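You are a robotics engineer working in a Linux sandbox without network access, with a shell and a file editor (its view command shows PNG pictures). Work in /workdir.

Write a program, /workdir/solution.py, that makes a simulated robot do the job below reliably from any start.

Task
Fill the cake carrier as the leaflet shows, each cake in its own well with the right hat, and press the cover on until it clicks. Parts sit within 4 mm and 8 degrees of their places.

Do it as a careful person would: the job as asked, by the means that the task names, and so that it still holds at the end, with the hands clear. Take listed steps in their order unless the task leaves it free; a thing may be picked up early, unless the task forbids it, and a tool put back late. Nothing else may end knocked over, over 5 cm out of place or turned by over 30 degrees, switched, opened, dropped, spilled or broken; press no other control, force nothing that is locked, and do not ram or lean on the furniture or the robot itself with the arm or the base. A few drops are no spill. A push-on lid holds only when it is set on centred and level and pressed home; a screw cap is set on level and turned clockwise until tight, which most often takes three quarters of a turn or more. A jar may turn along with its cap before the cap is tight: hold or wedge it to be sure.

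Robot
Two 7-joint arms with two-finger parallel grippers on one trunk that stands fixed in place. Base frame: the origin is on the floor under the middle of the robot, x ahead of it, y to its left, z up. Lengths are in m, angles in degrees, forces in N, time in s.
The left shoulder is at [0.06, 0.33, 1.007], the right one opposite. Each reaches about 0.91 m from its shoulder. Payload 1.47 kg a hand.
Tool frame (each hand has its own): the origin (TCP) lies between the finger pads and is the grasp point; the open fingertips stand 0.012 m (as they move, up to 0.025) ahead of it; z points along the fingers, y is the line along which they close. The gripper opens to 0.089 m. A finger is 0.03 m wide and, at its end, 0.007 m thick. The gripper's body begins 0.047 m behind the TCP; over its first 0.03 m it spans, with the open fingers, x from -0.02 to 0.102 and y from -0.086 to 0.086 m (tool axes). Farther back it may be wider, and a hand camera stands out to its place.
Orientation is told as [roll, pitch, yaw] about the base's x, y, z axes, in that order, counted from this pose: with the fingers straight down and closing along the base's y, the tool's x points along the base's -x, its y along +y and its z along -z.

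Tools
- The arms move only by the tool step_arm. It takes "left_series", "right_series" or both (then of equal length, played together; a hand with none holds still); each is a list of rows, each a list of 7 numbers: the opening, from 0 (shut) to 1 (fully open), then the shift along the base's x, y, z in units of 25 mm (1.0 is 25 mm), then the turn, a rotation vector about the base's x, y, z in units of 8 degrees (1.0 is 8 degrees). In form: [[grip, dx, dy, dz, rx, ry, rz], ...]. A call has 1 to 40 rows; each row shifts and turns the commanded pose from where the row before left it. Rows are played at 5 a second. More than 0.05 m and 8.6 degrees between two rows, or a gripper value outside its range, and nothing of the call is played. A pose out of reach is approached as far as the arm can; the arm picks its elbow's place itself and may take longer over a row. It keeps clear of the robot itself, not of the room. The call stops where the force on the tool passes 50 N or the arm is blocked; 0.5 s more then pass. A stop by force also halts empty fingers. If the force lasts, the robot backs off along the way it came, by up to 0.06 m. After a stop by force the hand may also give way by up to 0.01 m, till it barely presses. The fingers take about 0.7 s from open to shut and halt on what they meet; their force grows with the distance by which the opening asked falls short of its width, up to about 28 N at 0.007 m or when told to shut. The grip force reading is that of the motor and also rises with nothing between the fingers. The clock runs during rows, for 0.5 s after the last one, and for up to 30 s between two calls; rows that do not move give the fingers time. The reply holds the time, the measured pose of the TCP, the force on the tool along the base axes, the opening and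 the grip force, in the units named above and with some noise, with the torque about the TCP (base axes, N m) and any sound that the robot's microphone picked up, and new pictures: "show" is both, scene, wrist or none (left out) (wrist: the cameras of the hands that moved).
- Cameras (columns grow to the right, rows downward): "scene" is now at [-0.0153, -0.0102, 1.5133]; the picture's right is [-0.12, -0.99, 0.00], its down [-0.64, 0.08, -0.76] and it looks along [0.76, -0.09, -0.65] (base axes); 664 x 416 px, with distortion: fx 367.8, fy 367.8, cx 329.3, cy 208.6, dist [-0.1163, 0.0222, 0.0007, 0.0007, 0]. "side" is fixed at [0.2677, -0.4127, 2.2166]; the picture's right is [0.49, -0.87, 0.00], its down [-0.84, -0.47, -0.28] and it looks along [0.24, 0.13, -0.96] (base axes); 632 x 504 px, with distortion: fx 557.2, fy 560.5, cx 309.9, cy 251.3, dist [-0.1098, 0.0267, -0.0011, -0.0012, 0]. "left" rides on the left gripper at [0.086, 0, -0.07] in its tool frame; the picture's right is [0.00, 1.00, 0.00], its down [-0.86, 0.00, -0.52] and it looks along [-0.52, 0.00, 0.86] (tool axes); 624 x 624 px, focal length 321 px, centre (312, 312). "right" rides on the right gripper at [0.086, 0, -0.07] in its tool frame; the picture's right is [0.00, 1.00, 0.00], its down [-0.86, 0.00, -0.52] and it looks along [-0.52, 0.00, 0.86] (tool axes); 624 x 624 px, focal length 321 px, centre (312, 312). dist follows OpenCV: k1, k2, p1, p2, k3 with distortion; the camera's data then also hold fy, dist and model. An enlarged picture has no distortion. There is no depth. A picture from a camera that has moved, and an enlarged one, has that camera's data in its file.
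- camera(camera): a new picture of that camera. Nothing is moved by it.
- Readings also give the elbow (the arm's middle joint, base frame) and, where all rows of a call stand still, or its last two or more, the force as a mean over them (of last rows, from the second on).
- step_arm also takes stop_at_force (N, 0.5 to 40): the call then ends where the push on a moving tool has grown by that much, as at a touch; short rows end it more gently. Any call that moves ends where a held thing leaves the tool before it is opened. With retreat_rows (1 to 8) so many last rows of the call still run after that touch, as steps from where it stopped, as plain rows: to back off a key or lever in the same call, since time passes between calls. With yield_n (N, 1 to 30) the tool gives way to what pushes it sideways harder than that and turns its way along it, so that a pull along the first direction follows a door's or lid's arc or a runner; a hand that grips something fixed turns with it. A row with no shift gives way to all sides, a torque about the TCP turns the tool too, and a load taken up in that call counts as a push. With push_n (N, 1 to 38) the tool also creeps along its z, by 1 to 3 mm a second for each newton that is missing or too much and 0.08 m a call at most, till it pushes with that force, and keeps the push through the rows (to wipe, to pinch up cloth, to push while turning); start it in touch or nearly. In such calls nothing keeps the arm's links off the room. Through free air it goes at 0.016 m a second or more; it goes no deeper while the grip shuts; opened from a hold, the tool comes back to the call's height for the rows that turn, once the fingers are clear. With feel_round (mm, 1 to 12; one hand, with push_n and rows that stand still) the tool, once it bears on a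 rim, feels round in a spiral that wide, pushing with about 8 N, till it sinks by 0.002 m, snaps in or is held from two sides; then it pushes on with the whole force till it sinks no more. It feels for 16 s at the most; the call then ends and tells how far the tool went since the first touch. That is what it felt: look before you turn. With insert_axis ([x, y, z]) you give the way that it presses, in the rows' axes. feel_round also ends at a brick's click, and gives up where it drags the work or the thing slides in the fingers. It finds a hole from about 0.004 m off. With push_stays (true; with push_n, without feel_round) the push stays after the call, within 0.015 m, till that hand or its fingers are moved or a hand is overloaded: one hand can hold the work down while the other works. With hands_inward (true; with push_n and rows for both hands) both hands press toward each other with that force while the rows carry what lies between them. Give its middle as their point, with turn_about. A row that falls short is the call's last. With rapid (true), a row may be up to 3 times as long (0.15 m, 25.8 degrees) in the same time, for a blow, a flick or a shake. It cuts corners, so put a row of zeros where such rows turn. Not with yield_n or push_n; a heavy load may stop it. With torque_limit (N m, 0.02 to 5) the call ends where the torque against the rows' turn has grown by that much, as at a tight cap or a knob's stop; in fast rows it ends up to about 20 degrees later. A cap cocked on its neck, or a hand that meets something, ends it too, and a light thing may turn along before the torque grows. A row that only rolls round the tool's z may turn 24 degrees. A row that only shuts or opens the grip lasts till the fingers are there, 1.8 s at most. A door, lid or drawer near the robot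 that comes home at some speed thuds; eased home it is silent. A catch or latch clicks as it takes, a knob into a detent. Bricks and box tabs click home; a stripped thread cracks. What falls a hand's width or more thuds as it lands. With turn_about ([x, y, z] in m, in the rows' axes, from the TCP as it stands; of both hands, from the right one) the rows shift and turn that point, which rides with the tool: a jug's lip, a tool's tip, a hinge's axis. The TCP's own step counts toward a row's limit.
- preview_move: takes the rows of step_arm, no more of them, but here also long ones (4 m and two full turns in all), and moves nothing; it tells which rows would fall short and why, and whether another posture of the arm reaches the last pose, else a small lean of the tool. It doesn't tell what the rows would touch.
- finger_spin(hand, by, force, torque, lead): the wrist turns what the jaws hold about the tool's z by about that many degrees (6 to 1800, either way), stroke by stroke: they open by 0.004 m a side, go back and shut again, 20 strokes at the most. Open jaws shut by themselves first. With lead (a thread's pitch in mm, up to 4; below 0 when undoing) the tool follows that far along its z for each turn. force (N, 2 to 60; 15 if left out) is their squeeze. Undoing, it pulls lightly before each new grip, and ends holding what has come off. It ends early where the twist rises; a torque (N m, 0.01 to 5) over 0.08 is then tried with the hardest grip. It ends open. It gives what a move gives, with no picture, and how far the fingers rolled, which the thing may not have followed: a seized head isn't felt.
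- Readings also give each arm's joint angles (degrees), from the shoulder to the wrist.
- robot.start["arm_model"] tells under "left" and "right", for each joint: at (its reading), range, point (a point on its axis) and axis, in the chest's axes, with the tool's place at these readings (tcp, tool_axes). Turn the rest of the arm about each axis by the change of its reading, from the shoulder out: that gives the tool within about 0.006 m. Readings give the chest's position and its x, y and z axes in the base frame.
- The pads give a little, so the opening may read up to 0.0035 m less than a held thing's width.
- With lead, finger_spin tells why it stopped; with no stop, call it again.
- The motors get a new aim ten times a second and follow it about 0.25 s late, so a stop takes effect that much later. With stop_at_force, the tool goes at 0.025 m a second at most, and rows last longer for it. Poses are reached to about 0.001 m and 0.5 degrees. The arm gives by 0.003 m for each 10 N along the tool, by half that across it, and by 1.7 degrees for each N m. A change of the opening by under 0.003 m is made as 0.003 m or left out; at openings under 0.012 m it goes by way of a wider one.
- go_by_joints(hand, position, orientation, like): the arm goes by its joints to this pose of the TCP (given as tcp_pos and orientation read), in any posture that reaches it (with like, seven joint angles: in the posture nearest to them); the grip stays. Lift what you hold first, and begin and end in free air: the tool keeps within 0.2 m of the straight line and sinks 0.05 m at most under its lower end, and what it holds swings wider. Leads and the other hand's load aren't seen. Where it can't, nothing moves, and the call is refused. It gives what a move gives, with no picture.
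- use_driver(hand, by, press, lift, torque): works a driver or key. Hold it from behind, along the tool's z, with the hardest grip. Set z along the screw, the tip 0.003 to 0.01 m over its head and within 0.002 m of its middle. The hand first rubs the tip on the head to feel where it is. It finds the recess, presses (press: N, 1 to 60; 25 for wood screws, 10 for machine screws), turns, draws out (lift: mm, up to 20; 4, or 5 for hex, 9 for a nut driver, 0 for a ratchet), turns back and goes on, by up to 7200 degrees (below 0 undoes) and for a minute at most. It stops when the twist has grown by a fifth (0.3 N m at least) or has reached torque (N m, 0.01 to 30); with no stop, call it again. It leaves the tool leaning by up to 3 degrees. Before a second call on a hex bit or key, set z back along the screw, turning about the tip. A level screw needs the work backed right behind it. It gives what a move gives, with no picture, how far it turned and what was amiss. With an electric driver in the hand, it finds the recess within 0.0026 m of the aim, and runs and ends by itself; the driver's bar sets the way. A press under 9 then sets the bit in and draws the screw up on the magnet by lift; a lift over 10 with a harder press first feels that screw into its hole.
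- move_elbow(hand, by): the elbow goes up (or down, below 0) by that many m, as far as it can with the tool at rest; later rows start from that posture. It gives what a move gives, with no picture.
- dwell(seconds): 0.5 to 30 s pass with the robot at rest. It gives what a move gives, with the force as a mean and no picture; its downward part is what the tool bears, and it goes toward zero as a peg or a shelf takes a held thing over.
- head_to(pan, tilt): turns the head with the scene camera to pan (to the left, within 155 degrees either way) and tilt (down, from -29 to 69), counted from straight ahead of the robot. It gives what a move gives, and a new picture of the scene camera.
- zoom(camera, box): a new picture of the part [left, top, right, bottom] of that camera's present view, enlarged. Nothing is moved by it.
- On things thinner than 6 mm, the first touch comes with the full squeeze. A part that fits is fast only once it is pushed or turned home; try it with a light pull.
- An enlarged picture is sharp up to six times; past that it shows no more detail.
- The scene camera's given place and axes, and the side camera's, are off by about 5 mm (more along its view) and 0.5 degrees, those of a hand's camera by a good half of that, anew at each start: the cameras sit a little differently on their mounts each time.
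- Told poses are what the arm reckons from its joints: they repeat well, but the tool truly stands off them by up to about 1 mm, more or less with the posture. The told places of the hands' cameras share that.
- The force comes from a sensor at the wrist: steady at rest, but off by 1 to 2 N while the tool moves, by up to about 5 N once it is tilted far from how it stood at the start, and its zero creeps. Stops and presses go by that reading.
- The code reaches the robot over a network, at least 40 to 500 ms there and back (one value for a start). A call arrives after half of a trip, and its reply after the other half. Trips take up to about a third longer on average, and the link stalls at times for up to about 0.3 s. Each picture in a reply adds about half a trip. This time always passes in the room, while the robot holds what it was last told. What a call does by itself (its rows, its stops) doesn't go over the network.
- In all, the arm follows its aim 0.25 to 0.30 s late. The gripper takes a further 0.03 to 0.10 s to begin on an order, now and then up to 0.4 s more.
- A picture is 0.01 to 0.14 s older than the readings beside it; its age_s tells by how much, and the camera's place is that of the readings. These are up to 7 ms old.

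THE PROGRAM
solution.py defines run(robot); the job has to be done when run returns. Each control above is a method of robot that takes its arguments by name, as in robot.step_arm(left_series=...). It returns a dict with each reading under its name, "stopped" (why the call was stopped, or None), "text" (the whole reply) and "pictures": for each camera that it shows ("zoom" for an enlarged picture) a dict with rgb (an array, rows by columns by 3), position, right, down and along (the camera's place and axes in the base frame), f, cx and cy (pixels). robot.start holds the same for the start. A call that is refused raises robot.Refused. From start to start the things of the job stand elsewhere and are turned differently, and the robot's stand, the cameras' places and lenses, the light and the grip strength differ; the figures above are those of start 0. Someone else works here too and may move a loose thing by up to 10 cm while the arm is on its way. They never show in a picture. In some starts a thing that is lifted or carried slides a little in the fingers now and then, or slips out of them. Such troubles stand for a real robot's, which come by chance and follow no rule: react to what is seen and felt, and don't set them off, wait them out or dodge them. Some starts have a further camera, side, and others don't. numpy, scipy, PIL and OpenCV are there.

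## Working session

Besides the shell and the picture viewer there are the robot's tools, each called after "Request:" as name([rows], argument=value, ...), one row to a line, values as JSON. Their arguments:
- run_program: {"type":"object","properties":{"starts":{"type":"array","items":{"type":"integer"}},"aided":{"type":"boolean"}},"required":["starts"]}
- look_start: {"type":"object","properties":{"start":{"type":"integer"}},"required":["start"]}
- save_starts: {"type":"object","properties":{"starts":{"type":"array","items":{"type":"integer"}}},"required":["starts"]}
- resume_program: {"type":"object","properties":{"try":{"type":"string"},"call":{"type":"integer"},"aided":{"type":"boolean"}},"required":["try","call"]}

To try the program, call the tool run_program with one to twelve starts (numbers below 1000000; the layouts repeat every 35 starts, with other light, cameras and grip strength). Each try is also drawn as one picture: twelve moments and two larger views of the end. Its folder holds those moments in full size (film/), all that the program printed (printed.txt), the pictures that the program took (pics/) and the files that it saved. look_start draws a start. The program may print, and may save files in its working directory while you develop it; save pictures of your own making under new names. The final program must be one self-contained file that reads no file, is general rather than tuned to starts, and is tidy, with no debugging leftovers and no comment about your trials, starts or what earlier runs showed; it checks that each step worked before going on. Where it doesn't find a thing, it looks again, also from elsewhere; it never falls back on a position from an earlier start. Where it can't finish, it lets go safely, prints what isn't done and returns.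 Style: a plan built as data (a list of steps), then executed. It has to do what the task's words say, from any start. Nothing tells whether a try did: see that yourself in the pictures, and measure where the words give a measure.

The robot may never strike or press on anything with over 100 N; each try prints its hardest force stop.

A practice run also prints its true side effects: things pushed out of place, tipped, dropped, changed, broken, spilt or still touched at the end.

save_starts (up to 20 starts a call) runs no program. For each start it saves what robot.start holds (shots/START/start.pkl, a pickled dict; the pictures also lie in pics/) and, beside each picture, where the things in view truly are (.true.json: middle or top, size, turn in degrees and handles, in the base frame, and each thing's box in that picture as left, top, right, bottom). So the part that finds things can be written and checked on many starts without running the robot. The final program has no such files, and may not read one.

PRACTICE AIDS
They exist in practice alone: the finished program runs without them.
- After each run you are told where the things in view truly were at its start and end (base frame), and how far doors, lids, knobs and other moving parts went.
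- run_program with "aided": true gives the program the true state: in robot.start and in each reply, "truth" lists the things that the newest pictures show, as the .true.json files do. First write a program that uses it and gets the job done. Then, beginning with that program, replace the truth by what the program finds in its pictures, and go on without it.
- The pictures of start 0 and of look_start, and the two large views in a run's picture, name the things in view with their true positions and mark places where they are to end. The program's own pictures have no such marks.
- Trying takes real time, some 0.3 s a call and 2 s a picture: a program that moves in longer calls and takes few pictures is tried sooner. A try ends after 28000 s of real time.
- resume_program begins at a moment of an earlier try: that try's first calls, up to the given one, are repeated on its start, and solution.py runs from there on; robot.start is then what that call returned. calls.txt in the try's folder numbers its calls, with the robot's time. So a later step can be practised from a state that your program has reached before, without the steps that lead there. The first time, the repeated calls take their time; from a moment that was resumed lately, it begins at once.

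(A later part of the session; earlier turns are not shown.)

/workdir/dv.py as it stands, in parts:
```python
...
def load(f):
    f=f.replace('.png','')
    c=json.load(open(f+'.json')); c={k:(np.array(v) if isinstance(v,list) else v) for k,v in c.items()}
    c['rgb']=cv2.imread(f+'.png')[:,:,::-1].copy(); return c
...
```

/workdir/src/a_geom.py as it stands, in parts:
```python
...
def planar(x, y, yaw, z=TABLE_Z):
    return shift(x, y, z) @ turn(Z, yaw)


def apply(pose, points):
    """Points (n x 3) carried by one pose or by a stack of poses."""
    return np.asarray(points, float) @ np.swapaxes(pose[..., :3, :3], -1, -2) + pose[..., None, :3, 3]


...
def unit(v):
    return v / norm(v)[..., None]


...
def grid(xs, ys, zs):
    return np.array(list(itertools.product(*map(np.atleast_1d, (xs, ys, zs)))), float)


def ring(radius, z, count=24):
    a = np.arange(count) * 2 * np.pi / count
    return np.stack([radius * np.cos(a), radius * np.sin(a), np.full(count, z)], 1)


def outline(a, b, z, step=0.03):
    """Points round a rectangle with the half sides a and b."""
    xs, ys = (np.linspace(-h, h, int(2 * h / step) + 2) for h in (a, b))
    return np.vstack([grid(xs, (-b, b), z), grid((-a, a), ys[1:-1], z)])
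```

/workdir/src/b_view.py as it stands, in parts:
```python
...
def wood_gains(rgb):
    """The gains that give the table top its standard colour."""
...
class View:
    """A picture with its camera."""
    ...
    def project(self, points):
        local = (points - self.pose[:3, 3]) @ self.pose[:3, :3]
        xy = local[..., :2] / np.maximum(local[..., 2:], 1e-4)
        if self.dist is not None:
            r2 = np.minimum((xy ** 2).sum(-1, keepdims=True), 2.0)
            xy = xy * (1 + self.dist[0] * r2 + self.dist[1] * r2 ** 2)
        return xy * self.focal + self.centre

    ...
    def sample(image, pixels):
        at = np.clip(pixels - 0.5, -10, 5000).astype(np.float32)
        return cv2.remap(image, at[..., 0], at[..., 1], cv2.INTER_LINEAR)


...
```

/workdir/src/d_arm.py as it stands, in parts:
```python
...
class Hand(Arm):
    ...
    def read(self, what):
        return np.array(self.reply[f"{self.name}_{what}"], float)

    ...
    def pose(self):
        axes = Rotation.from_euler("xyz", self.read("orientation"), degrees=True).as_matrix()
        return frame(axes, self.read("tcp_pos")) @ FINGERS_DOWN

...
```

Request:
run_program(starts=[0,1,2,3,5,6,7,9,11,12,13,14], aided=true)

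```text
start 0: the program ran to its end; ended at 37 s after 27 calls; force stops 0; side effects: none; picture: runs/017_start0/film.png
truly, at the start (base frame, m): teal carrier base middle [0.674, -0.088, 0.751], turned 93.0 degrees; white six well insert middle [0.775, 0.228, 0.761], turned -89.0 degrees; lemon bite cake middle [0.628, 0.232, 0.767], turned -88.0 degrees; blue hat pick middle [0.724, -0.506, 0.75], turned -86.0 degrees; red velvet bite cake middle [0.511, 0.326, 0.767], turned 150.0 degrees; green hat pick middle [0.701, -0.44, 0.75], turned -139.0 degrees; chocolate bite cake middle [0.609, 0.321, 0.767], turned 6.0 degrees; pink hat pick middle [0.544, -0.156, 0.75], turned 0.0 degrees; chocolate bite cake middle [0.611, 0.139, 0.767], turned -40.0 degrees; pink hat pick middle [0.543, -0.594, 0.751], turned 126.0 degrees; red velvet bite cake middle [0.502, 0.13, 0.765], turned -94.0 degrees; green hat pick middle [0.804, -0.297, 0.751], turned -169.0 degrees; lemon bite cake middle [0.531, 0.241, 0.767], turned 4.0 degrees; blue hat pick middle [0.694, -0.239, 0.751], turned -4.0 degrees; clear carrier cover middle [0.86, -0.425, 0.811], turned -162.0 degrees; pick block middle [0.596, -0.377, 0.752], turned -87.0 degrees
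truly, at the end (base frame, m): teal carrier base middle [0.674, -0.088, 0.751], turned 93.0 degrees; white six well insert middle [0.775, 0.228, 0.761], turned -89.0 degrees; lemon bite cake middle [0.628, 0.232, 0.767], turned -88.0 degrees; blue hat pick middle [0.724, -0.506, 0.75], turned -86.0 degrees; red velvet bite cake middle [0.511, 0.326, 0.767], turned 150.0 degrees; green hat pick middle [0.701, -0.44, 0.75], turned -139.0 degrees; chocolate bite cake middle [0.609, 0.321, 0.767], turned 6.0 degrees; pink hat pick middle [0.544, -0.156, 0.75], turned 0.0 degrees; chocolate bite cake middle [0.611, 0.139, 0.767], turned -40.0 degrees; pink hat pick middle [0.543, -0.594, 0.751], turned 126.0 degrees; red velvet bite cake middle [0.502, 0.13, 0.765], turned -94.0 degrees; green hat pick middle [0.804, -0.297, 0.751], turned -169.0 degrees; lemon bite cake middle [0.531, 0.241, 0.767], turned 4.0 degrees; blue hat pick middle [0.694, -0.239, 0.751], turned -4.0 degrees; clear carrier cover middle [0.86, -0.425, 0.811], turned -162.0 degrees; small baking sheet middle [0.587, 0.23, 0.742], turned -88.0 degrees

start 1: the program ran to its end; ended at 27 s after 28 calls; force stops 0; side effects: none; picture: runs/017_start1/film.png
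truly, at the start (base frame, m): teal carrier base middle [0.615, -0.089, 0.751], turned -88.0 degrees; white six well insert middle [0.694, 0.209, 0.761], turned -97.0 degrees; lemon bite cake middle [0.548, 0.209, 0.767], turned -91.0 degrees; blue hat pick middle [0.449, -0.608, 0.751], turned -148.0 degrees; red velvet bite cake middle [0.43, 0.31, 0.766], turned -106.0 degrees; green hat pick middle [0.814, -0.303, 0.75], turned 157.0 degrees; chocolate bite cake middle [0.56, 0.418, 0.763], turned 99.0 degrees; pink hat pick middle [0.758, -0.026, 0.75], turned -2.0 degrees; chocolate bite cake middle [0.553, 0.139, 0.767], turned -88.0 degrees; pink hat pick middle [0.749, -0.188, 0.75], turned 9.0 degrees; red velvet bite cake middle [0.465, 0.122, 0.767], turned -91.0 degrees; green hat pick middle [0.564, -0.465, 0.75], turned -83.0 degrees; lemon bite cake middle [0.448, 0.216, 0.767], turned -75.0 degrees; blue hat pick middle [0.528, -0.283, 0.757], turned 69.0 degrees; clear carrier cover middle [0.723, -0.457, 0.811], turned -172.0 degrees; small baking sheet middle [0.507, 0.21, 0.742], turned -91.0 degrees
truly, at the end (base frame, m): teal carrier base middle [0.615, -0.089, 0.751], turned -88.0 degrees; white six well insert middle [0.694, 0.209, 0.761], turned -97.0 degrees; lemon bite cake middle [0.548, 0.209, 0.767], turned -91.0 degrees; blue hat pick middle [0.449, -0.608, 0.751], turned -148.0 degrees; red velvet bite cake middle [0.43, 0.31, 0.766], turned -106.0 degrees; green hat pick middle [0.814, -0.303, 0.75], turned 157.0 degrees; chocolate bite cake middle [0.56, 0.418, 0.763], turned 99.0 degrees; pink hat pick middle [0.758, -0.026, 0.75], turned -2.0 degrees; chocolate bite cake middle [0.553, 0.139, 0.767], turned -88.0 degrees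; pink hat pick middle [0.749, -0.188, 0.75], turned 9.0 degrees; red velvet bite cake middle [0.465, 0.122, 0.767], turned -91.0 degrees; green hat pick middle [0.564, -0.465, 0.75], turned -83.0 degrees; lemon bite cake middle [0.448, 0.216, 0.767], turned -75.0 degrees; blue hat pick middle [0.528, -0.283, 0.757], turned 69.0 degrees; clear carrier cover middle [0.723, -0.457, 0.811], turned -172.0 degrees; small baking sheet middle [0.507, 0.21, 0.742], turned -91.0 degrees
right 1 [-11.   4.   0. 119.  -0.  26.   0.] [ 9.5  0.1 -9.8 -0.2  1.6  0.3 -1.3] 21.2

start 2: the program ran to its end; ended at 36 s after 26 calls; force stops 0; side effects: none; picture: runs/017_start2/film.png
truly, at the start (base frame, m): teal carrier base middle [0.582, -0.187, 0.751], turned -9.0 degrees; white six well insert middle [0.69, 0.099, 0.761], turned -93.0 degrees; lemon bite cake middle [0.537, 0.111, 0.767], turned -95.0 degrees; blue hat pick middle [0.455, -0.67, 0.75], turned 116.0 degrees; red velvet bite cake middle [0.524, 0.329, 0.763], turned -114.0 degrees; green hat pick middle [0.387, -0.433, 0.751], turned 108.0 degrees; chocolate bite cake middle [0.74, 0.267, 0.763], turned -161.0 degrees; pink hat pick middle [0.41, -0.331, 0.751], turned -171.0 degrees; chocolate bite cake middle [0.546, -0.013, 0.767], turned 3.0 degrees; pink hat pick middle [0.497, -0.357, 0.751], turned 175.0 degrees; red velvet bite cake middle [0.421, 0.045, 0.767], turned 15.0 degrees; green hat pick middle [0.77, -0.351, 0.75], turned -128.0 degrees; lemon bite cake middle [0.455, 0.117, 0.767], turned -95.0 degrees; blue hat pick middle [0.501, -0.562, 0.75], turned 81.0 degrees; clear carrier cover middle [0.675, -0.528, 0.811], turned -42.0 degrees; pick block middle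 [0.439, -0.464, 0.752], turned -95.0 degrees
truly, at the end (base frame, m): teal carrier base middle [0.582, -0.187, 0.751], turned -9.0 degrees; white six well insert middle [0.69, 0.099, 0.761], turned -93.0 degrees; lemon bite cake middle [0.537, 0.111, 0.767], turned -95.0 degrees; blue hat pick middle [0.455, -0.67, 0.75], turned 116.0 degrees; red velvet bite cake middle [0.524, 0.329, 0.763], turned -114.0 degrees; green hat pick middle [0.387, -0.433, 0.751], turned 108.0 degrees; chocolate bite cake middle [0.74, 0.267, 0.763], turned -161.0 degrees; pink hat pick middle [0.41, -0.331, 0.751], turned -171.0 degrees; chocolate bite cake middle [0.546, -0.013, 0.767], turned 3.0 degrees; pink hat pick middle [0.497, -0.357, 0.751], turned 175.0 degrees; red velvet bite cake middle [0.421, 0.045, 0.767], turned 15.0 degrees; green hat pick middle [0.77, -0.351, 0.75], turned -128.0 degrees; lemon bite cake middle [0.455, 0.117, 0.767], turned -95.0 degrees; blue hat pick middle [0.501, -0.562, 0.75], turned 81.0 degrees; clear carrier cover middle [0.675, -0.528, 0.811], turned -42.0 degrees; small baking sheet middle [0.496, 0.114, 0.742], turned -95.0 degrees

start 3: the program ran to its end; ended at 31 s after 26 calls; force stops 0; side effects: none; picture: runs/017_start3/film.png
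truly, at the start (base frame, m): teal carrier base middle [0.698, -0.08, 0.751], turned 71.0 degrees; white six well insert middle [0.732, 0.239, 0.761], turned -99.0 degrees; lemon bite cake middle [0.572, 0.227, 0.767], turned -91.0 degrees; blue hat pick middle [0.599, -0.582, 0.75], turned -108.0 degrees; red velvet bite cake middle [0.463, 0.372, 0.766], turned -134.0 degrees; green hat pick middle [0.458, -0.435, 0.751], turned -6.0 degrees; chocolate bite cake middle [0.59, 0.437, 0.763], turned 161.0 degrees; pink hat pick middle [0.462, -0.566, 0.75], turned 41.0 degrees; chocolate bite cake middle [0.57, 0.139, 0.767], turned -91.0 degrees; pink hat pick middle [0.419, -0.393, 0.75], turned 80.0 degrees; red velvet bite cake middle [0.462, 0.158, 0.767], turned -174.0 degrees; green hat pick middle [0.498, -0.209, 0.759], turned -179.0 degrees; lemon bite cake middle [0.442, 0.231, 0.765], turned 166.0 degrees; blue hat pick middle [0.745, -0.545, 0.75], turned -81.0 degrees; clear carrier cover middle [0.732, -0.384, 0.811], turned -178.0 degrees; pick block middle [0.507, -0.367, 0.752], turned -91.0 degrees
truly, at the end (base frame, m): teal carrier base middle [0.698, -0.08, 0.751], turned 71.0 degrees; white six well insert middle [0.732, 0.239, 0.761], turned -99.0 degrees; lemon bite cake middle [0.572, 0.227, 0.767], turned -91.0 degrees; blue hat pick middle [0.599, -0.582, 0.75], turned -108.0 degrees; red velvet bite cake middle [0.463, 0.372, 0.766], turned -134.0 degrees; green hat pick middle [0.458, -0.435, 0.751], turned -6.0 degrees; chocolate bite cake middle [0.59, 0.437, 0.763], turned 161.0 degrees; pink hat pick middle [0.462, -0.566, 0.75], turned 41.0 degrees; chocolate bite cake middle [0.57, 0.139, 0.767], turned -91.0 degrees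; pink hat pick middle [0.419, -0.393, 0.75], turned 80.0 degrees; red velvet bite cake middle [0.462, 0.158, 0.767], turned -174.0 degrees; green hat pick middle [0.498, -0.209, 0.759], turned -179.0 degrees; lemon bite cake middle [0.442, 0.231, 0.765], turned 166.0 degrees; blue hat pick middle [0.745, -0.545, 0.75], turned -81.0 degrees; clear carrier cover middle [0.732, -0.384, 0.811], turned -178.0 degrees; small baking sheet middle [0.531, 0.227, 0.742], turned -91.0 degrees

start 5: the program ran to its end; ended at 38 s after 27 calls; force stops 0; side effects: none; picture: runs/017_start5/film.png
truly, at the start (base frame, m): teal carrier base middle [0.726, -0.09, 0.751], turned -91.0 degrees; white six well insert middle [0.815, 0.236, 0.761], turned 87.0 degrees; lemon bite cake middle [0.679, 0.207, 0.767], turned -94.0 degrees; blue hat pick middle [0.538, -0.141, 0.751], turned 15.0 degrees; red velvet bite cake middle [0.596, 0.362, 0.765], turned -124.0 degrees; green hat pick middle [0.508, -0.414, 0.751], turned -142.0 degrees; chocolate bite cake middle [0.686, 0.295, 0.767], turned -94.0 degrees; pink hat pick middle [0.608, -0.015, 0.751], turned -37.0 degrees; chocolate bite cake middle [0.656, 0.12, 0.767], turned -8.0 degrees; pink hat pick middle [0.496, -0.525, 0.751], turned 57.0 degrees; red velvet bite cake middle [0.59, 0.126, 0.767], turned -94.0 degrees; green hat pick middle [0.642, -0.601, 0.751], turned -171.0 degrees; lemon bite cake middle [0.556, 0.223, 0.766], turned -138.0 degrees; blue hat pick middle [0.602, -0.153, 0.75], turned -137.0 degrees; clear carrier cover middle [0.838, -0.448, 0.811], turned 57.0 degrees; pick block middle [0.564, -0.387, 0.752], turned -94.0 degrees
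truly, at the end (base frame, m): teal carrier base middle [0.726, -0.09, 0.751], turned -91.0 degrees; white six well insert middle [0.815, 0.236, 0.761], turned 87.0 degrees; lemon bite cake middle [0.679, 0.207, 0.767], turned -94.0 degrees; blue hat pick middle [0.538, -0.141, 0.751], turned 15.0 degrees; red velvet bite cake middle [0.596, 0.362, 0.765], turned -124.0 degrees; green hat pick middle [0.508, -0.414, 0.751], turned -142.0 degrees; chocolate bite cake middle [0.686, 0.295, 0.767], turned -94.0 degrees; pink hat pick middle [0.608, -0.015, 0.751], turned -37.0 degrees; chocolate bite cake middle [0.656, 0.12, 0.767], turned -8.0 degrees; pink hat pick middle [0.496, -0.525, 0.751], turned 57.0 degrees; red velvet bite cake middle [0.59, 0.126, 0.767], turned -94.0 degrees; green hat pick middle [0.642, -0.601, 0.751], turned -171.0 degrees; lemon bite cake middle [0.556, 0.223, 0.766], turned -138.0 degrees; blue hat pick middle [0.602, -0.153, 0.75], turned -137.0 degrees; clear carrier cover middle [0.838, -0.448, 0.811], turned 57.0 degrees; small baking sheet middle [0.638, 0.21, 0.742], turned -94.0 degrees

start 6: the program ran to its end; ended at 33 s after 26 calls; force stops 0; side effects: none; picture: runs/017_start6/film.png
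truly, at the start (base frame, m): teal carrier base middle [0.625, -0.177, 0.751], turned -95.0 degrees; white six well insert middle [0.737, 0.141, 0.761], turned -93.0 degrees; lemon bite cake middle [0.604, 0.128, 0.767], turned -95.0 degrees; blue hat pick middle [0.509, -0.379, 0.78], turned -171.0 degrees; red velvet bite cake middle [0.504, 0.212, 0.767], turned -120.0 degrees; green hat pick middle [0.445, -0.615, 0.757], turned 158.0 degrees; chocolate bite cake middle [0.611, 0.215, 0.767], turned -95.0 degrees; pink hat pick middle [0.639, -0.701, 0.75], turned 155.0 degrees; chocolate bite cake middle [0.596, 0.04, 0.767], turned -95.0 degrees; pink hat pick middle [0.717, -0.277, 0.758], turned 107.0 degrees; red velvet bite cake middle [0.487, -0.035, 0.763], turned 102.0 degrees; green hat pick middle [0.418, -0.421, 0.751], turned -44.0 degrees; lemon bite cake middle [0.522, 0.135, 0.767], turned -95.0 degrees; blue hat pick middle [0.786, -0.38, 0.751], turned 60.0 degrees; clear carrier cover middle [0.647, -0.471, 0.811], turned -97.0 degrees; pick block middle [0.491, -0.451, 0.752], turned -101.0 degrees
truly, at the end (base frame, m): teal carrier base middle [0.625, -0.177, 0.751], turned -95.0 degrees; white six well insert middle [0.737, 0.141, 0.761], turned -93.0 degrees; lemon bite cake middle [0.604, 0.128, 0.767], turned -95.0 degrees; blue hat pick middle [0.509, -0.379, 0.78], turned -171.0 degrees; red velvet bite cake middle [0.504, 0.212, 0.767], turned -120.0 degrees; green hat pick middle [0.445, -0.615, 0.757], turned 158.0 degrees; chocolate bite cake middle [0.611, 0.215, 0.767], turned -95.0 degrees; pink hat pick middle [0.639, -0.701, 0.75], turned 155.0 degrees; chocolate bite cake middle [0.596, 0.04, 0.767], turned -95.0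 degrees; pink hat pick middle [0.717, -0.277, 0.758], turned 107.0 degrees; red velvet bite cake middle [0.487, -0.035, 0.763], turned 102.0 degrees; green hat pick middle [0.418, -0.421, 0.751], turned -44.0 degrees; lemon bite cake middle [0.522, 0.135, 0.767], turned -95.0 degrees; blue hat pick middle [0.786, -0.38, 0.751], turned 60.0 degrees; clear carrier cover middle [0.647, -0.471, 0.811], turned -97.0 degrees; small baking sheet middle [0.563, 0.131, 0.742], turned -95.0 degrees

start 7: the program ran to its end; ended at 38 s after 26 calls; force stops 0; side effects: none; picture: runs/017_start7/film.png
truly, at the start (base frame, m): teal carrier base middle [0.673, 0.038, 0.751], turned 25.0 degrees; white six well insert middle [0.744, 0.359, 0.761], turned -87.0 degrees; lemon bite cake middle [0.585, 0.352, 0.767], turned -78.0 degrees; blue hat pick middle [0.693, -0.17, 0.75], turned -174.0 degrees; red velvet bite cake middle [0.486, 0.421, 0.767], turned -78.0 degrees; green hat pick middle [0.661, -0.371, 0.75], turned 147.0 degrees; chocolate bite cake middle [0.599, 0.524, 0.763], turned 141.0 degrees; pink hat pick middle [0.53, -0.369, 0.751], turned 162.0 degrees; chocolate bite cake middle [0.577, 0.275, 0.767], turned -157.0 degrees; pink hat pick middle [0.591, -0.457, 0.75], turned 61.0 degrees; red velvet bite cake middle [0.507, 0.228, 0.767], turned 30.0 degrees; green hat pick middle [0.537, -0.153, 0.751], turned -22.0 degrees; lemon bite cake middle [0.505, 0.335, 0.767], turned -78.0 degrees; blue hat pick middle [0.676, -0.3, 0.751], turned -153.0 degrees; clear carrier cover middle [0.854, -0.273, 0.811], turned -8.0 degrees; pick block middle [0.604, -0.273, 0.752], turned -84.0 degrees
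truly, at the end (base frame, m): teal carrier base middle [0.673, 0.038, 0.751], turned 25.0 degrees; white six well insert middle [0.744, 0.359, 0.761], turned -87.0 degrees; lemon bite cake middle [0.585, 0.352, 0.767], turned -78.0 degrees; blue hat pick middle [0.693, -0.17, 0.75], turned -174.0 degrees; red velvet bite cake middle [0.486, 0.421, 0.767], turned -78.0 degrees; green hat pick middle [0.661, -0.371, 0.75], turned 147.0 degrees; chocolate bite cake middle [0.599, 0.524, 0.763], turned 141.0 degrees; pink hat pick middle [0.53, -0.369, 0.751], turned 162.0 degrees; chocolate bite cake middle [0.577, 0.275, 0.767], turned -157.0 degrees; pink hat pick middle [0.591, -0.457, 0.75], turned 61.0 degrees; red velvet bite cake middle [0.507, 0.228, 0.767], turned 30.0 degrees; green hat pick middle [0.537, -0.153, 0.751], turned -22.0 degrees; lemon bite cake middle [0.505, 0.335, 0.767], turned -78.0 degrees; blue hat pick middle [0.676, -0.3, 0.751], turned -153.0 degrees; clear carrier cover middle [0.854, -0.273, 0.811], turned -8.0 degrees; small baking sheet middle [0.545, 0.343, 0.742], turned -78.0 degrees
right 1 [  6.  -1. -16. 113.  35.  35. -52.] [ 14.4  -0.1 -14.3   0.1  -0.   -0.2  -0.1] 3.3

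start 9: the program ran to its end; ended at 41 s after 26 calls; force stops 0; side effects: none; picture: runs/017_start9/film.png
truly, at the start (base frame, m): teal carrier base middle [0.703, -0.053, 0.751], turned 168.0 degrees; white six well insert middle [0.797, 0.245, 0.761], turned -86.0 degrees; lemon bite cake middle [0.609, 0.257, 0.767], turned -87.0 degrees; blue hat pick middle [0.859, -0.49, 0.751], turned -96.0 degrees; red velvet bite cake middle [0.534, 0.399, 0.766], turned 142.0 degrees; green hat pick middle [0.525, -0.445, 0.751], turned -135.0 degrees; chocolate bite cake middle [0.613, 0.4, 0.766], turned 127.0 degrees; pink hat pick middle [0.538, -0.359, 0.759], turned -97.0 degrees; chocolate bite cake middle [0.615, 0.169, 0.767], turned -87.0 degrees; pink hat pick middle [0.496, -0.27, 0.75], turned 99.0 degrees; red velvet bite cake middle [0.506, 0.127, 0.767], turned -53.0 degrees; green hat pick middle [0.732, -0.526, 0.751], turned -168.0 degrees; lemon bite cake middle [0.527, 0.252, 0.767], turned -87.0 degrees; blue hat pick middle [0.661, -0.436, 0.75], turned -177.0 degrees; clear carrier cover middle [0.791, -0.335, 0.811], turned -176.0 degrees; small baking sheet middle [0.568, 0.255, 0.742], turned -87.0 degrees
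truly, at the end (base frame, m): teal carrier base middle [0.703, -0.053, 0.751], turned 168.0 degrees; white six well insert middle [0.797, 0.245, 0.761], turned -86.0 degrees; lemon bite cake middle [0.609, 0.257, 0.767], turned -87.0 degrees; blue hat pick middle [0.859, -0.49, 0.751], turned -96.0 degrees; red velvet bite cake middle [0.534, 0.399, 0.766], turned 142.0 degrees; green hat pick middle [0.525, -0.445, 0.751], turned -135.0 degrees; chocolate bite cake middle [0.613, 0.4, 0.766], turned 127.0 degrees; pink hat pick middle [0.538, -0.359, 0.759], turned -97.0 degrees; chocolate bite cake middle [0.615, 0.169, 0.767], turned -87.0 degrees; pink hat pick middle [0.496, -0.27, 0.75], turned 99.0 degrees; red velvet bite cake middle [0.506, 0.127, 0.767], turned -53.0 degrees; green hat pick middle [0.732, -0.526, 0.751], turned -168.0 degrees; lemon bite cake middle [0.527, 0.252, 0.767], turned -87.0 degrees; blue hat pick middle [0.661, -0.436, 0.75], turned -177.0 degrees; clear carrier cover middle [0.791, -0.335, 0.811], turned -176.0 degrees; small baking sheet middle [0.568, 0.255, 0.742], turned -87.0 degrees

start 11: the program ran to its end; ended at 32 s after 26 calls; force stops 0; side effects: none; picture: runs/017_start11/film.png
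truly, at the start (base frame, m): teal carrier base middle [0.715, -0.021, 0.751], turned -15.0 degrees; white six well insert middle [0.83, 0.293, 0.761], turned -89.0 degrees; lemon bite cake middle [0.622, 0.287, 0.767], turned -86.0 degrees; blue hat pick middle [0.527, -0.131, 0.751], turned -176.0 degrees; red velvet bite cake middle [0.527, 0.429, 0.765], turned -164.0 degrees; green hat pick middle [0.513, -0.344, 0.75], turned 154.0 degrees; chocolate bite cake middle [0.634, 0.377, 0.767], turned -19.0 degrees; pink hat pick middle [0.697, -0.185, 0.751], turned -83.0 degrees; chocolate bite cake middle [0.628, 0.2, 0.767], turned -86.0 degrees; pink hat pick middle [0.62, -0.586, 0.75], turned 179.0 degrees; red velvet bite cake middle [0.547, 0.193, 0.767], turned -86.0 degrees; green hat pick middle [0.552, 0.002, 0.75], turned -122.0 degrees; lemon bite cake middle [0.54, 0.281, 0.767], turned -86.0 degrees; blue hat pick middle [0.539, -0.359, 0.76], turned -105.0 degrees; clear carrier cover middle [0.769, -0.419, 0.811], turned -102.0 degrees; pick block middle [0.58, -0.323, 0.752], turned -90.0 degrees
truly, at the end (base frame, m): teal carrier base middle [0.715, -0.021, 0.751], turned -15.0 degrees; white six well insert middle [0.83, 0.293, 0.761], turned -89.0 degrees; lemon bite cake middle [0.622, 0.287, 0.767], turned -86.0 degrees; blue hat pick middle [0.527, -0.131, 0.751], turned -176.0 degrees; red velvet bite cake middle [0.527, 0.429, 0.765], turned -164.0 degrees; green hat pick middle [0.513, -0.344, 0.75], turned 154.0 degrees; chocolate bite cake middle [0.634, 0.377, 0.767], turned -19.0 degrees; pink hat pick middle [0.697, -0.185, 0.751], turned -83.0 degrees; chocolate bite cake middle [0.628, 0.2, 0.767], turned -86.0 degrees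; pink hat pick middle [0.62, -0.586, 0.75], turned 179.0 degrees; red velvet bite cake middle [0.547, 0.193, 0.767], turned -86.0 degrees; green hat pick middle [0.552, 0.002, 0.75], turned -122.0 degrees; lemon bite cake middle [0.54, 0.281, 0.767], turned -86.0 degrees; blue hat pick middle [0.539, -0.359, 0.76], turned -105.0 degrees; clear carrier cover middle [0.769, -0.419, 0.811], turned -102.0 degrees; small baking sheet middle [0.581, 0.284, 0.742], turned -86.0 degrees

start 12: the program ran to its end; ended at 30 s after 26 calls; force stops 0; side effects: none; picture: runs/017_start12/film.png
truly, at the start (base frame, m): teal carrier base middle [0.689, 0.001, 0.751], turned -83.0 degrees; white six well insert middle [0.762, 0.345, 0.761], turned -91.0 degrees; lemon bite cake middle [0.6, 0.287, 0.767], turned -83.0 degrees; blue hat pick middle [0.524, 0.085, 0.751], turned -2.0 degrees; red velvet bite cake middle [0.484, 0.355, 0.767], turned -11.0 degrees; green hat pick middle [0.519, -0.173, 0.75], turned -169.0 degrees; chocolate bite cake middle [0.601, 0.418, 0.767], turned 16.0 degrees; pink hat pick middle [0.571, -0.129, 0.751], turned -101.0 degrees; chocolate bite cake middle [0.631, 0.183, 0.767], turned -107.0 degrees; pink hat pick middle [0.496, -0.008, 0.75], turned 63.0 degrees; red velvet bite cake middle [0.508, 0.181, 0.767], turned -15.0 degrees; green hat pick middle [0.885, 0.083, 0.75], turned -69.0 degrees; lemon bite cake middle [0.475, 0.261, 0.765], turned -5.0 degrees; blue hat pick middle [0.829, -0.128, 0.75], turned 119.0 degrees; clear carrier cover middle [0.822, -0.358, 0.811], turned 116.0 degrees; small baking sheet middle [0.559, 0.282, 0.742], turned -83.0 degrees
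truly, at the end (base frame, m): teal carrier base middle [0.689, 0.001, 0.751], turned -83.0 degrees; white six well insert middle [0.762, 0.345, 0.761], turned -91.0 degrees; lemon bite cake middle [0.6, 0.287, 0.767], turned -83.0 degrees; blue hat pick middle [0.524, 0.085, 0.751], turned -2.0 degrees; red velvet bite cake middle [0.484, 0.355, 0.767], turned -11.0 degrees; green hat pick middle [0.519, -0.173, 0.75], turned -169.0 degrees; chocolate bite cake middle [0.601, 0.418, 0.767], turned 16.0 degrees; pink hat pick middle [0.571, -0.129, 0.751], turned -101.0 degrees; chocolate bite cake middle [0.631, 0.183, 0.767], turned -107.0 degrees; pink hat pick middle [0.496, -0.008, 0.75], turned 63.0 degrees; red velvet bite cake middle [0.508, 0.181, 0.767], turned -15.0 degrees; green hat pick middle [0.885, 0.083, 0.75], turned -69.0 degrees; lemon bite cake middle [0.475, 0.261, 0.765], turned -5.0 degrees; blue hat pick middle [0.829, -0.128, 0.75], turned 119.0 degrees; clear carrier cover middle [0.822, -0.358, 0.811], turned 116.0 degrees; small baking sheet middle [0.559, 0.282, 0.742], turned -83.0 degrees

start 13: the program ran to its end; ended at 34 s after 26 calls; force stops 0; side effects: none; picture: runs/017_start13/film.png
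truly, at the start (base frame, m): teal carrier base middle [0.61, -0.169, 0.751], turned -99.0 degrees; white six well insert middle [0.699, 0.091, 0.761], turned -93.0 degrees; lemon bite cake middle [0.57, 0.116, 0.767], turned -75.0 degrees; blue hat pick middle [0.402, -0.426, 0.76], turned -100.0 degrees; red velvet bite cake middle [0.458, 0.264, 0.767], turned 154.0 degrees; green hat pick middle [0.406, -0.203, 0.75], turned 11.0 degrees; chocolate bite cake middle [0.56, 0.219, 0.767], turned -95.0 degrees; pink hat pick middle [0.659, -0.638, 0.751], turned -100.0 degrees; chocolate bite cake middle [0.543, 0.044, 0.767], turned -95.0 degrees; pink hat pick middle [0.502, -0.387, 0.751], turned -7.0 degrees; red velvet bite cake middle [0.424, 0.002, 0.766], turned 105.0 degrees; green hat pick middle [0.536, -0.655, 0.751], turned 15.0 degrees; lemon bite cake middle [0.47, 0.139, 0.767], turned -95.0 degrees; blue hat pick middle [0.408, -0.355, 0.759], turned -108.0 degrees; clear carrier cover middle [0.612, -0.477, 0.811], turned -96.0 degrees; small baking sheet middle [0.511, 0.135, 0.742], turned -95.0 degrees
truly, at the end (base frame, m): teal carrier base middle [0.61, -0.169, 0.751], turned -99.0 degrees; white six well insert middle [0.699, 0.091, 0.761], turned -93.0 degrees; lemon bite cake middle [0.57, 0.116, 0.767], turned -75.0 degrees; blue hat pick middle [0.402, -0.426, 0.76], turned -100.0 degrees; red velvet bite cake middle [0.458, 0.264, 0.767], turned 154.0 degrees; green hat pick middle [0.406, -0.203, 0.75], turned 11.0 degrees; chocolate bite cake middle [0.56, 0.219, 0.767], turned -95.0 degrees; pink hat pick middle [0.659, -0.638, 0.751], turned -100.0 degrees; chocolate bite cake middle [0.543, 0.044, 0.767], turned -95.0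 degrees; pink hat pick middle [0.502, -0.387, 0.751], turned -7.0 degrees; red velvet bite cake middle [0.424, 0.002, 0.766], turned 105.0 degrees; green hat pick middle [0.536, -0.655, 0.751], turned 15.0 degrees; lemon bite cake middle [0.47, 0.139, 0.767], turned -95.0 degrees; blue hat pick middle [0.408, -0.355, 0.759], turned -108.0 degrees; clear carrier cover middle [0.612, -0.477, 0.811], turned -96.0 degrees; small baking sheet middle [0.511, 0.135, 0.742], turned -95.0 degrees

start 14: the program ran to its end; ended at 28 s after 27 calls; force stops 0; side effects: none; picture: runs/017_start14/film.png
truly, at the start (base frame, m): teal carrier base middle [0.7, -0.044, 0.751], turned -86.0 degrees; white six well insert middle [0.794, 0.303, 0.761], turned -88.0 degrees; lemon bite cake middle [0.655, 0.261, 0.767], turned -89.0 degrees; blue hat pick middle [0.742, -0.463, 0.75], turned -171.0 degrees; red velvet bite cake middle [0.542, 0.364, 0.767], turned 121.0 degrees; green hat pick middle [0.752, -0.566, 0.75], turned 49.0 degrees; chocolate bite cake middle [0.653, 0.349, 0.767], turned -89.0 degrees; pink hat pick middle [0.556, -0.303, 0.75], turned -129.0 degrees; chocolate bite cake middle [0.666, 0.176, 0.767], turned 112.0 degrees; pink hat pick middle [0.643, -0.556, 0.75], turned -170.0 degrees; red velvet bite cake middle [0.583, 0.138, 0.767], turned 13.0 degrees; green hat pick middle [0.585, -0.107, 0.75], turned -30.0 degrees; lemon bite cake middle [0.573, 0.26, 0.767], turned -89.0 degrees; blue hat pick middle [0.584, -0.178, 0.751], turned -33.0 degrees; clear carrier cover middle [0.89, -0.378, 0.811], turned -37.0 degrees; small baking sheet middle [0.614, 0.26, 0.742], turned -89.0 degrees
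truly, at the end (base frame, m): teal carrier base middle [0.7, -0.044, 0.751], turned -86.0 degrees; white six well insert middle [0.794, 0.303, 0.761], turned -88.0 degrees; lemon bite cake middle [0.655, 0.261, 0.767], turned -89.0 degrees; blue hat pick middle [0.742, -0.463, 0.75], turned -171.0 degrees; red velvet bite cake middle [0.542, 0.364, 0.767], turned 121.0 degrees; green hat pick middle [0.752, -0.566, 0.75], turned 49.0 degrees; chocolate bite cake middle [0.653, 0.349, 0.767], turned -89.0 degrees; pink hat pick middle [0.556, -0.303, 0.75], turned -129.0 degrees; chocolate bite cake middle [0.666, 0.176, 0.767], turned 112.0 degrees; pink hat pick middle [0.643, -0.556, 0.75], turned -170.0 degrees; red velvet bite cake middle [0.583, 0.138, 0.767], turned 13.0 degrees; green hat pick middle [0.585, -0.107, 0.75], turned -30.0 degrees; lemon bite cake middle [0.573, 0.26, 0.767], turned -89.0 degrees; blue hat pick middle [0.584, -0.178, 0.751], turned -33.0 degrees; clear carrier cover middle [0.89, -0.378, 0.811], turned -37.0 degrees; small baking sheet middle [0.614, 0.26, 0.742], turned -89.0 degrees
right 1 [-21.   2.   0. 134.  -0.  13.   0.] [ 10.    0.1 -10.    0.2   1.3  -0.2  -1.3] 18.1
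```

```bash
cd /workdir
cat > dl.py <<'EOF'
import pickle,glob,time,sys,os
import numpy as np, cv2
np.set_printoptions(precision=4,suppress=True,linewidth=170)
def data(only=None):
    D={}
    for f in glob.glob('/workdir/runs/01[678]_start*/shots.pkl'):
        s=int(f.split('start')[1].split('/')[0])
        if only is None or s in only: D[s]=pickle.load(open(f,'rb'))
    return dict(sorted(D.items()))
def src(*names): return ''.join(open(f'/workdir/src/{n}.py').read() for n in names)
def sheet(ims,cols,out='/tmp/m.png',scale=1):
    ims=[cv2.resize(np.clip(i,0,255).astype(np.uint8),None,fx=scale,fy=scale,interpolation=cv2.INTER_AREA if scale<1 else cv2.INTER_CUBIC) for i in ims]
    H=max(i.shape[0] for i in ims);W=max(i.shape[1] for i in ims)
    m=np.zeros((H*-(-len(ims)//cols),W*cols,3),np.uint8)
    for k,i in enumerate(ims): m[k//cols*H:k//cols*H+i.shape[0],k%cols*W:k%cols*W+i.shape[1]]=i if i.ndim==3 else i[...,None]
    cv2.imwrite(out,m[:,:,::-1])
EOF
cat > t1.py <<'EOF'
from dl import *
exec(src('a_geom','b_view'))
D=data(); ims=[]
for s,d in D.items():
    g={}
    for sh in d['shots']:
        if 'zoom' in sh['tag'] or sh['tag']=='leaf': continue
        g.setdefault(sh['hand'],[]).append(wood_gains(sh['pic']['rgb'].astype('f')))
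    print(s,*[(h,np.mean(v,0).round(2),'sd lum %.2f chroma %.3f'%(np.std(np.log(v)[:,1]),np.std(np.log(v)[:,0]-np.log(v)[:,2]))) for h,v in g.items()])
    if s in (0,2,5,6,9,12,13,14):
      for sh in d['shots']:
        if sh['tag'] in('s1','s3'): ims.append(View(sh['pic']).rgb[:440])
sheet(ims,4,scale=0.75)
EOF
python3 t1.py
```

```text
0 ('right', array([1.  , 0.93, 0.84], dtype=float32), 'sd lum 0.05 chroma 0.019') ('left', array([1.16, 1.16, 1.1 ], dtype=float32), 'sd lum 0.06 chroma 0.015')
1 ('right', array([1.12, 1.1 , 1.04], dtype=float32), 'sd lum 0.09 chroma 0.017') ('left', array([1.36, 1.28, 1.19], dtype=float32), 'sd lum 0.03 chroma 0.009')
2 ('right', array([1.01, 1.  , 0.98], dtype=float32), 'sd lum 0.05 chroma 0.011') ('left', array([1.15, 1.11, 1.08], dtype=float32), 'sd lum 0.08 chroma 0.010')
3 ('right', array([1.16, 1.05, 0.97], dtype=float32), 'sd lum 0.11 chroma 0.024') ('left', array([1.22, 1.13, 1.07], dtype=float32), 'sd lum 0.03 chroma 0.009')
5 ('right', array([0.82, 0.8 , 0.78], dtype=float32), 'sd lum 0.07 chroma 0.029') ('left', array([1.15, 1.12, 1.13], dtype=float32), 'sd lum 0.05 chroma 0.014')
6 ('right', array([1.15, 1.1 , 1.03], dtype=float32), 'sd lum 0.09 chroma 0.013') ('left', array([1.27, 1.19, 1.12], dtype=float32), 'sd lum 0.02 chroma 0.005')
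7 ('right', array([1.09, 1.06, 1.01], dtype=float32), 'sd lum 0.07 chroma 0.036') ('left', array([1.22, 1.22, 1.19], dtype=float32), 'sd lum 0.04 chroma 0.004')
8 ('right', array([1.03, 0.98, 0.89], dtype=float32), 'sd lum 0.08 chroma 0.028') ('left', array([1.14, 1.16, 1.14], dtype=float32), 'sd lum 0.07 chroma 0.024')
9 ('right', array([0.97, 0.92, 0.85], dtype=float32), 'sd lum 0.11 chroma 0.022') ('left', array([1.08, 1.01, 0.94], dtype=float32), 'sd lum 0.03 chroma 0.003')
11 ('right', array([1.03, 0.99, 0.94], dtype=float32), 'sd lum 0.12 chroma 0.032') ('left', array([1.41, 1.42, 1.4 ], dtype=float32), 'sd lum 0.06 chroma 0.015')
12 ('right', array([0.87, 0.84, 0.83], dtype=float32), 'sd lum 0.15 chroma 0.032') ('left', array([1.16, 1.16, 1.2 ], dtype=float32), 'sd lum 0.10 chroma 0.018')
13 ('right', array([1.03, 1.07, 1.08], dtype=float32), 'sd lum 0.05 chroma 0.016') ('left', array([1.35, 1.32, 1.28], dtype=float32), 'sd lum 0.06 chroma 0.011')
14 ('right', array([0.83, 0.84, 0.8 ], dtype=float32), 'sd lum 0.07 chroma 0.018') ('left', array([1.03, 1.04, 1.04], dtype=float32), 'sd lum 0.05 chroma 0.008')
18 ('right', array([0.86, 0.85, 0.8 ], dtype=float32), 'sd lum 0.10 chroma 0.017') ('left', array([0.97, 0.96, 0.94], dtype=float32), 'sd lum 0.02 chroma 0.008')
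```

View /tmp/m.png

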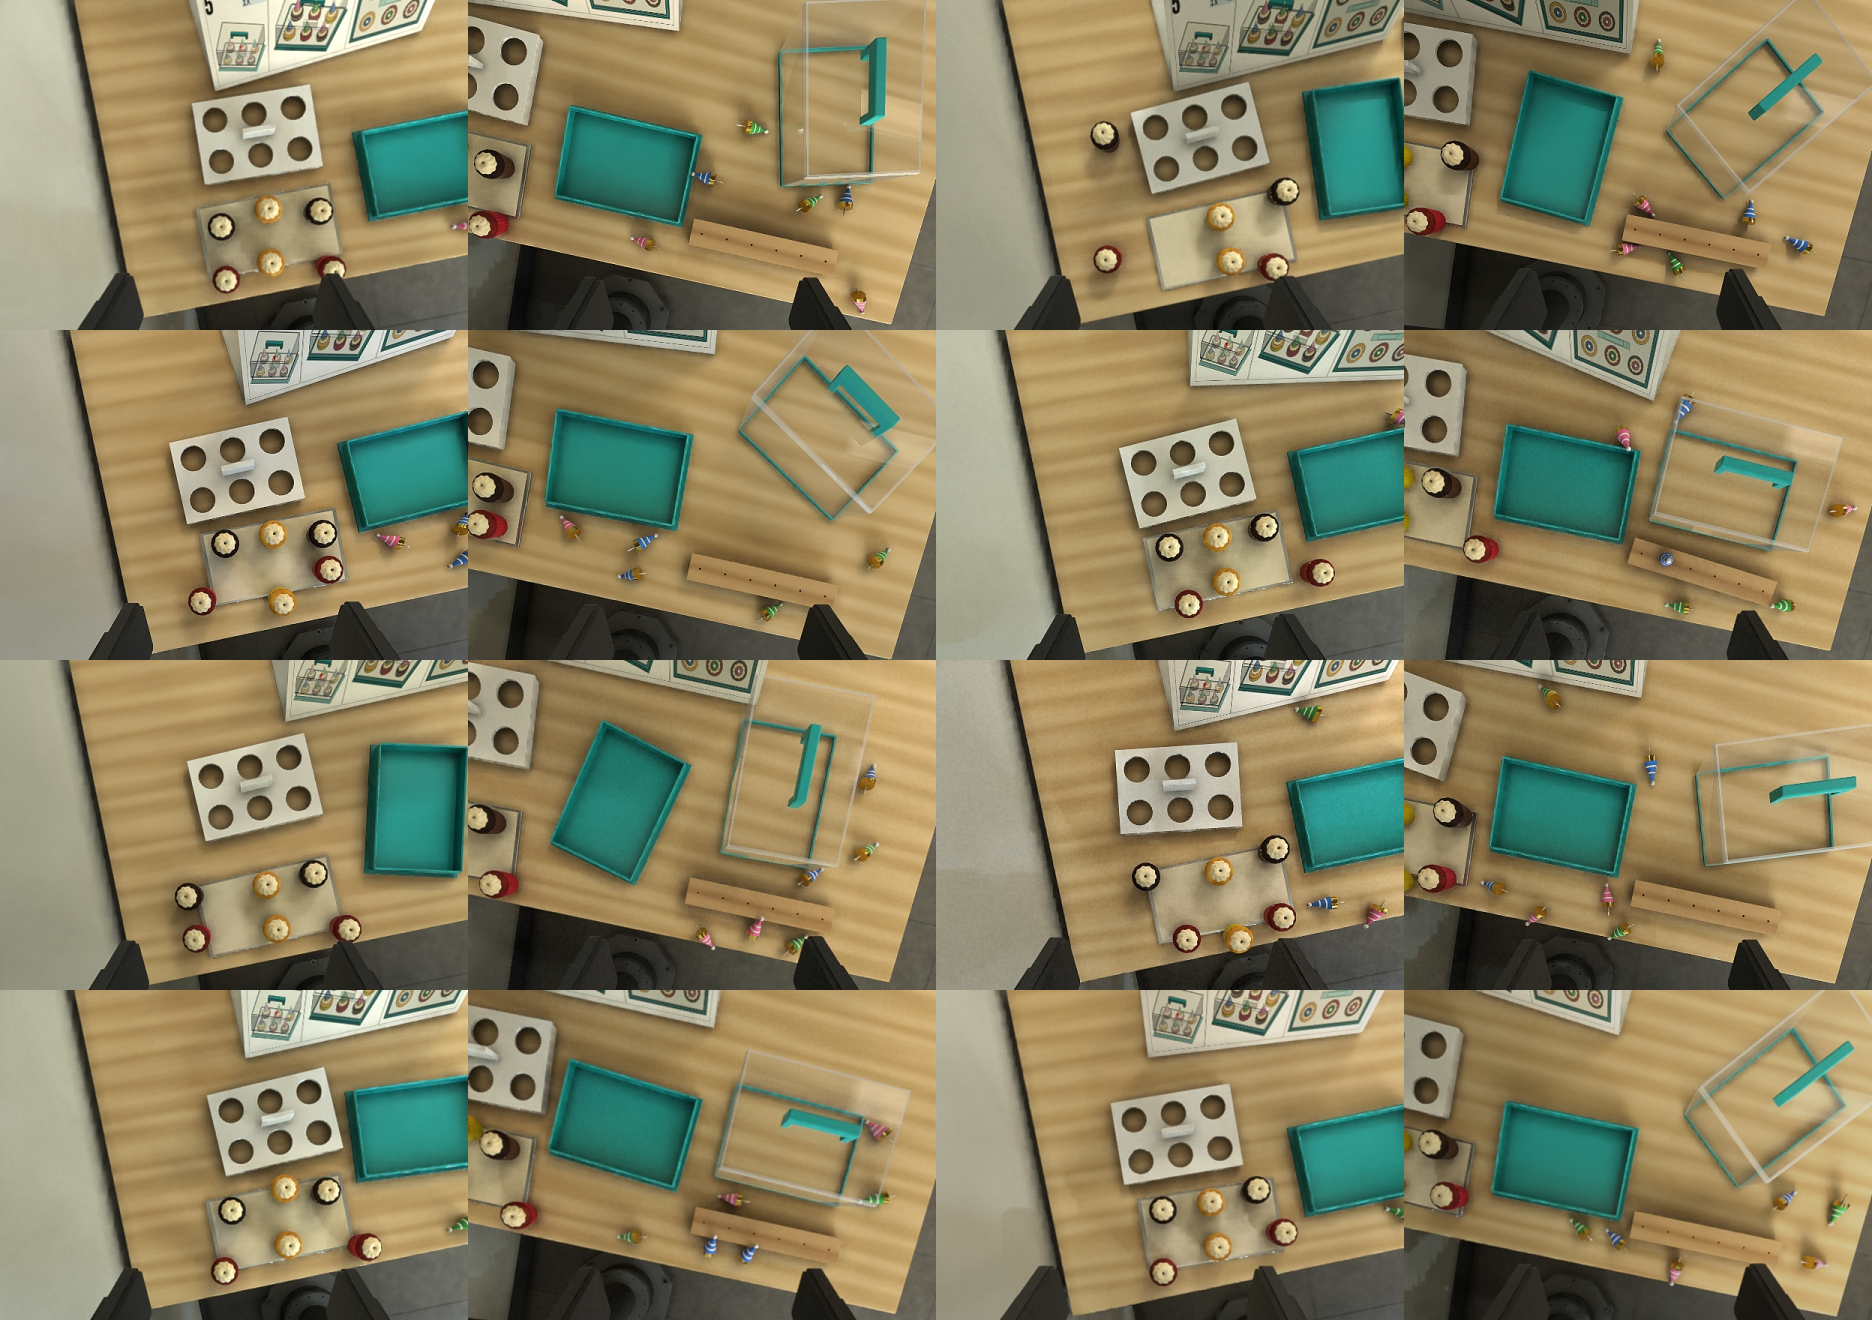

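```bash
cd /workdir && cat > t2.py <<'EOF'
from dl import *
exec(src('a_geom','b_view'))
D=data(); S={}
def add(k,v,P):
    u=v.project(P); ok=(u>2).all(1)&(u[:,0]<620)&(u[:,1]<370)
    if ok.any(): S.setdefault(k,[]).append(View.sample(v.rgb,u[ok][None])[0])
for s,d in D.items():
    for sh in d['shots']:
        if 'zoom' in sh['tag'] or sh['tag']=='leaf': continue
        v=View(sh['pic'])
        add('wood',v,apply(d['table'],np.vstack([grid(np.linspace(.3,.5,6),(.56,-.57),0)])))
        for t in d['truth']:
            n=t['name']; T=planar(*t['centre'][:2],t['yaw'],t['centre'][2]-t['size'][2]/2); c=np.array(t['centre'])
            dirn=unit((v.pose[:3,3]-c)*[1,1,0]); ang=np.degrees(np.arccos(unit(v.pose[:3,3]-c)[2]))
            if 'cake' in n and t['tilt']<2:
                add('frost',v,apply(T,ring(.009,.044,8)))
                if ang<15: add(n[:3]+' top',v,apply(T,ring(.0225,.031,8)))
                if ang>35: add(n[:3]+' cup',v,np.array([T[:3,3]+dirn*.021+[0,0,.013]]))
            if 'base' in n: add('teal',v,apply(T,outline(.117,.081,.018)))
            if 'insert' in n: add('white',v,apply(T,grid((-.09,-.06,.06,.09),0,.019)))
            if 'sheet' in n: add('sheet',v,apply(T,grid((-.045,.045),0,.004)))
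            if 'block' in n: add('block',v,apply(T,grid(np.linspace(-.12,.12,9),(-.012,.012),.024)))
            if 'hat' in n:
                p=View.sample(v.rgb,v.project(c+grid(np.linspace(-.015,.015,12),np.linspace(-.015,.015,12),0))[None])[0]; p=p[p.sum(1)>30]
                r,g,b=(p+8).T; m={'blu':b>1.25*g,'gre':(g>1.3*r)&(g>1.3*b),'pin':(r>1.3*g)&(b>g)}[n[:3]]
                if m.any(): S.setdefault(n[:3]+' hat',[]).append(p[m])
for k,v in S.items():
    p=np.vstack(v); r,g,b=(p+8).T
    f=lambda x:np.percentile(x,[3,15,50,85,97]).round(2)
    print(f'{k:8s}',len(p),np.median(p,0).round(),'rg',f(np.log(r/g)),'bg',f(np.log(b/g)),'max',f(p.max(1)).round())
EOF
python3 t2.py
```

```text
wood     378 [185. 156. 103.] rg [0.11 0.14 0.16 0.18 0.2 ] bg [-0.44 -0.42 -0.39 -0.36 -0.33] max [166. 175. 185. 196. 205.]
teal     2011 [ 36. 112.  99.] rg [-1.76 -1.42 -1.   -0.64  0.12] bg [-0.39 -0.19 -0.11 -0.06 -0.  ] max [ 55.  74. 113. 144. 171.]
blu hat  4208 [ 51.  90. 138.] rg [-0.74 -0.66 -0.49 -0.26 -0.16] bg [0.24 0.29 0.4  0.47 0.51] max [ 75.  97. 138. 181. 212.]
gre hat  4143 [ 58. 119.  52.] rg [-0.94 -0.85 -0.62 -0.37 -0.28] bg [-0.97 -0.88 -0.78 -0.58 -0.41] max [ 67.  88. 119. 157. 186.]
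pin hat  4432 [182.  93. 114.] rg [0.3  0.42 0.63 0.76 0.8 ] bg [0.01 0.06 0.18 0.3  0.35] max [105. 141. 182. 223. 248.]
white    274 [196. 194. 174.] rg [-0.02 -0.01  0.01  0.02  0.03] bg [-0.14 -0.13 -0.11 -0.08 -0.07] max [168. 181. 197. 211. 224.]
frost    1340 [210. 191. 140.] rg [0.05 0.07 0.09 0.11 0.12] bg [-0.39 -0.35 -0.3  -0.27 -0.24] max [157. 181. 210. 230. 248.]
lem top  318 [166. 118.  42.] rg [0.09 0.17 0.32 0.39 0.42] bg [-1.26 -1.14 -0.86 -0.4  -0.26] max [110. 128. 166. 207. 247.]
red top  29 [91. 34. 22.] rg [0.17 0.35 0.82 1.02 1.11] bg [-0.68 -0.42 -0.35 -0.21 -0.2 ] max [ 61.  72.  91. 124. 142.]
cho top  76 [42. 33. 22.] rg [0.06 0.1  0.19 0.31 0.4 ] bg [-0.62 -0.48 -0.32 -0.22 -0.18] max [ 19.  25.  42. 100. 184.]
sheet    89 [149. 136. 101.] rg [0.05 0.06 0.09 0.11 0.12] bg [-0.33 -0.3  -0.27 -0.24 -0.21] max [108. 132. 149. 171. 198.]
cho cup  38 [61. 40. 25.] rg [0.31 0.34 0.36 0.4  0.43] bg [-0.43 -0.37 -0.35 -0.3  -0.27] max [47. 53. 61. 67. 71.]
block    577 [170. 135.  86.] rg [0.19 0.2  0.22 0.24 0.25] bg [-0.48 -0.45 -0.42 -0.4  -0.39] max [146. 157. 170. 189. 206.]
red cup  23 [137.  29.  30.] rg [1.14 1.27 1.36 1.43 1.44] bg [-0.07  0.01  0.06  0.09  0.13] max [107. 124. 137. 147. 151.]
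lem cup  15 [142. 115.  12.] rg [0.16 0.17 0.19 0.2  0.2 ] bg [-2.05 -1.92 -1.79 -1.63 -1.52] max [116. 123. 142. 166. 177.]
```

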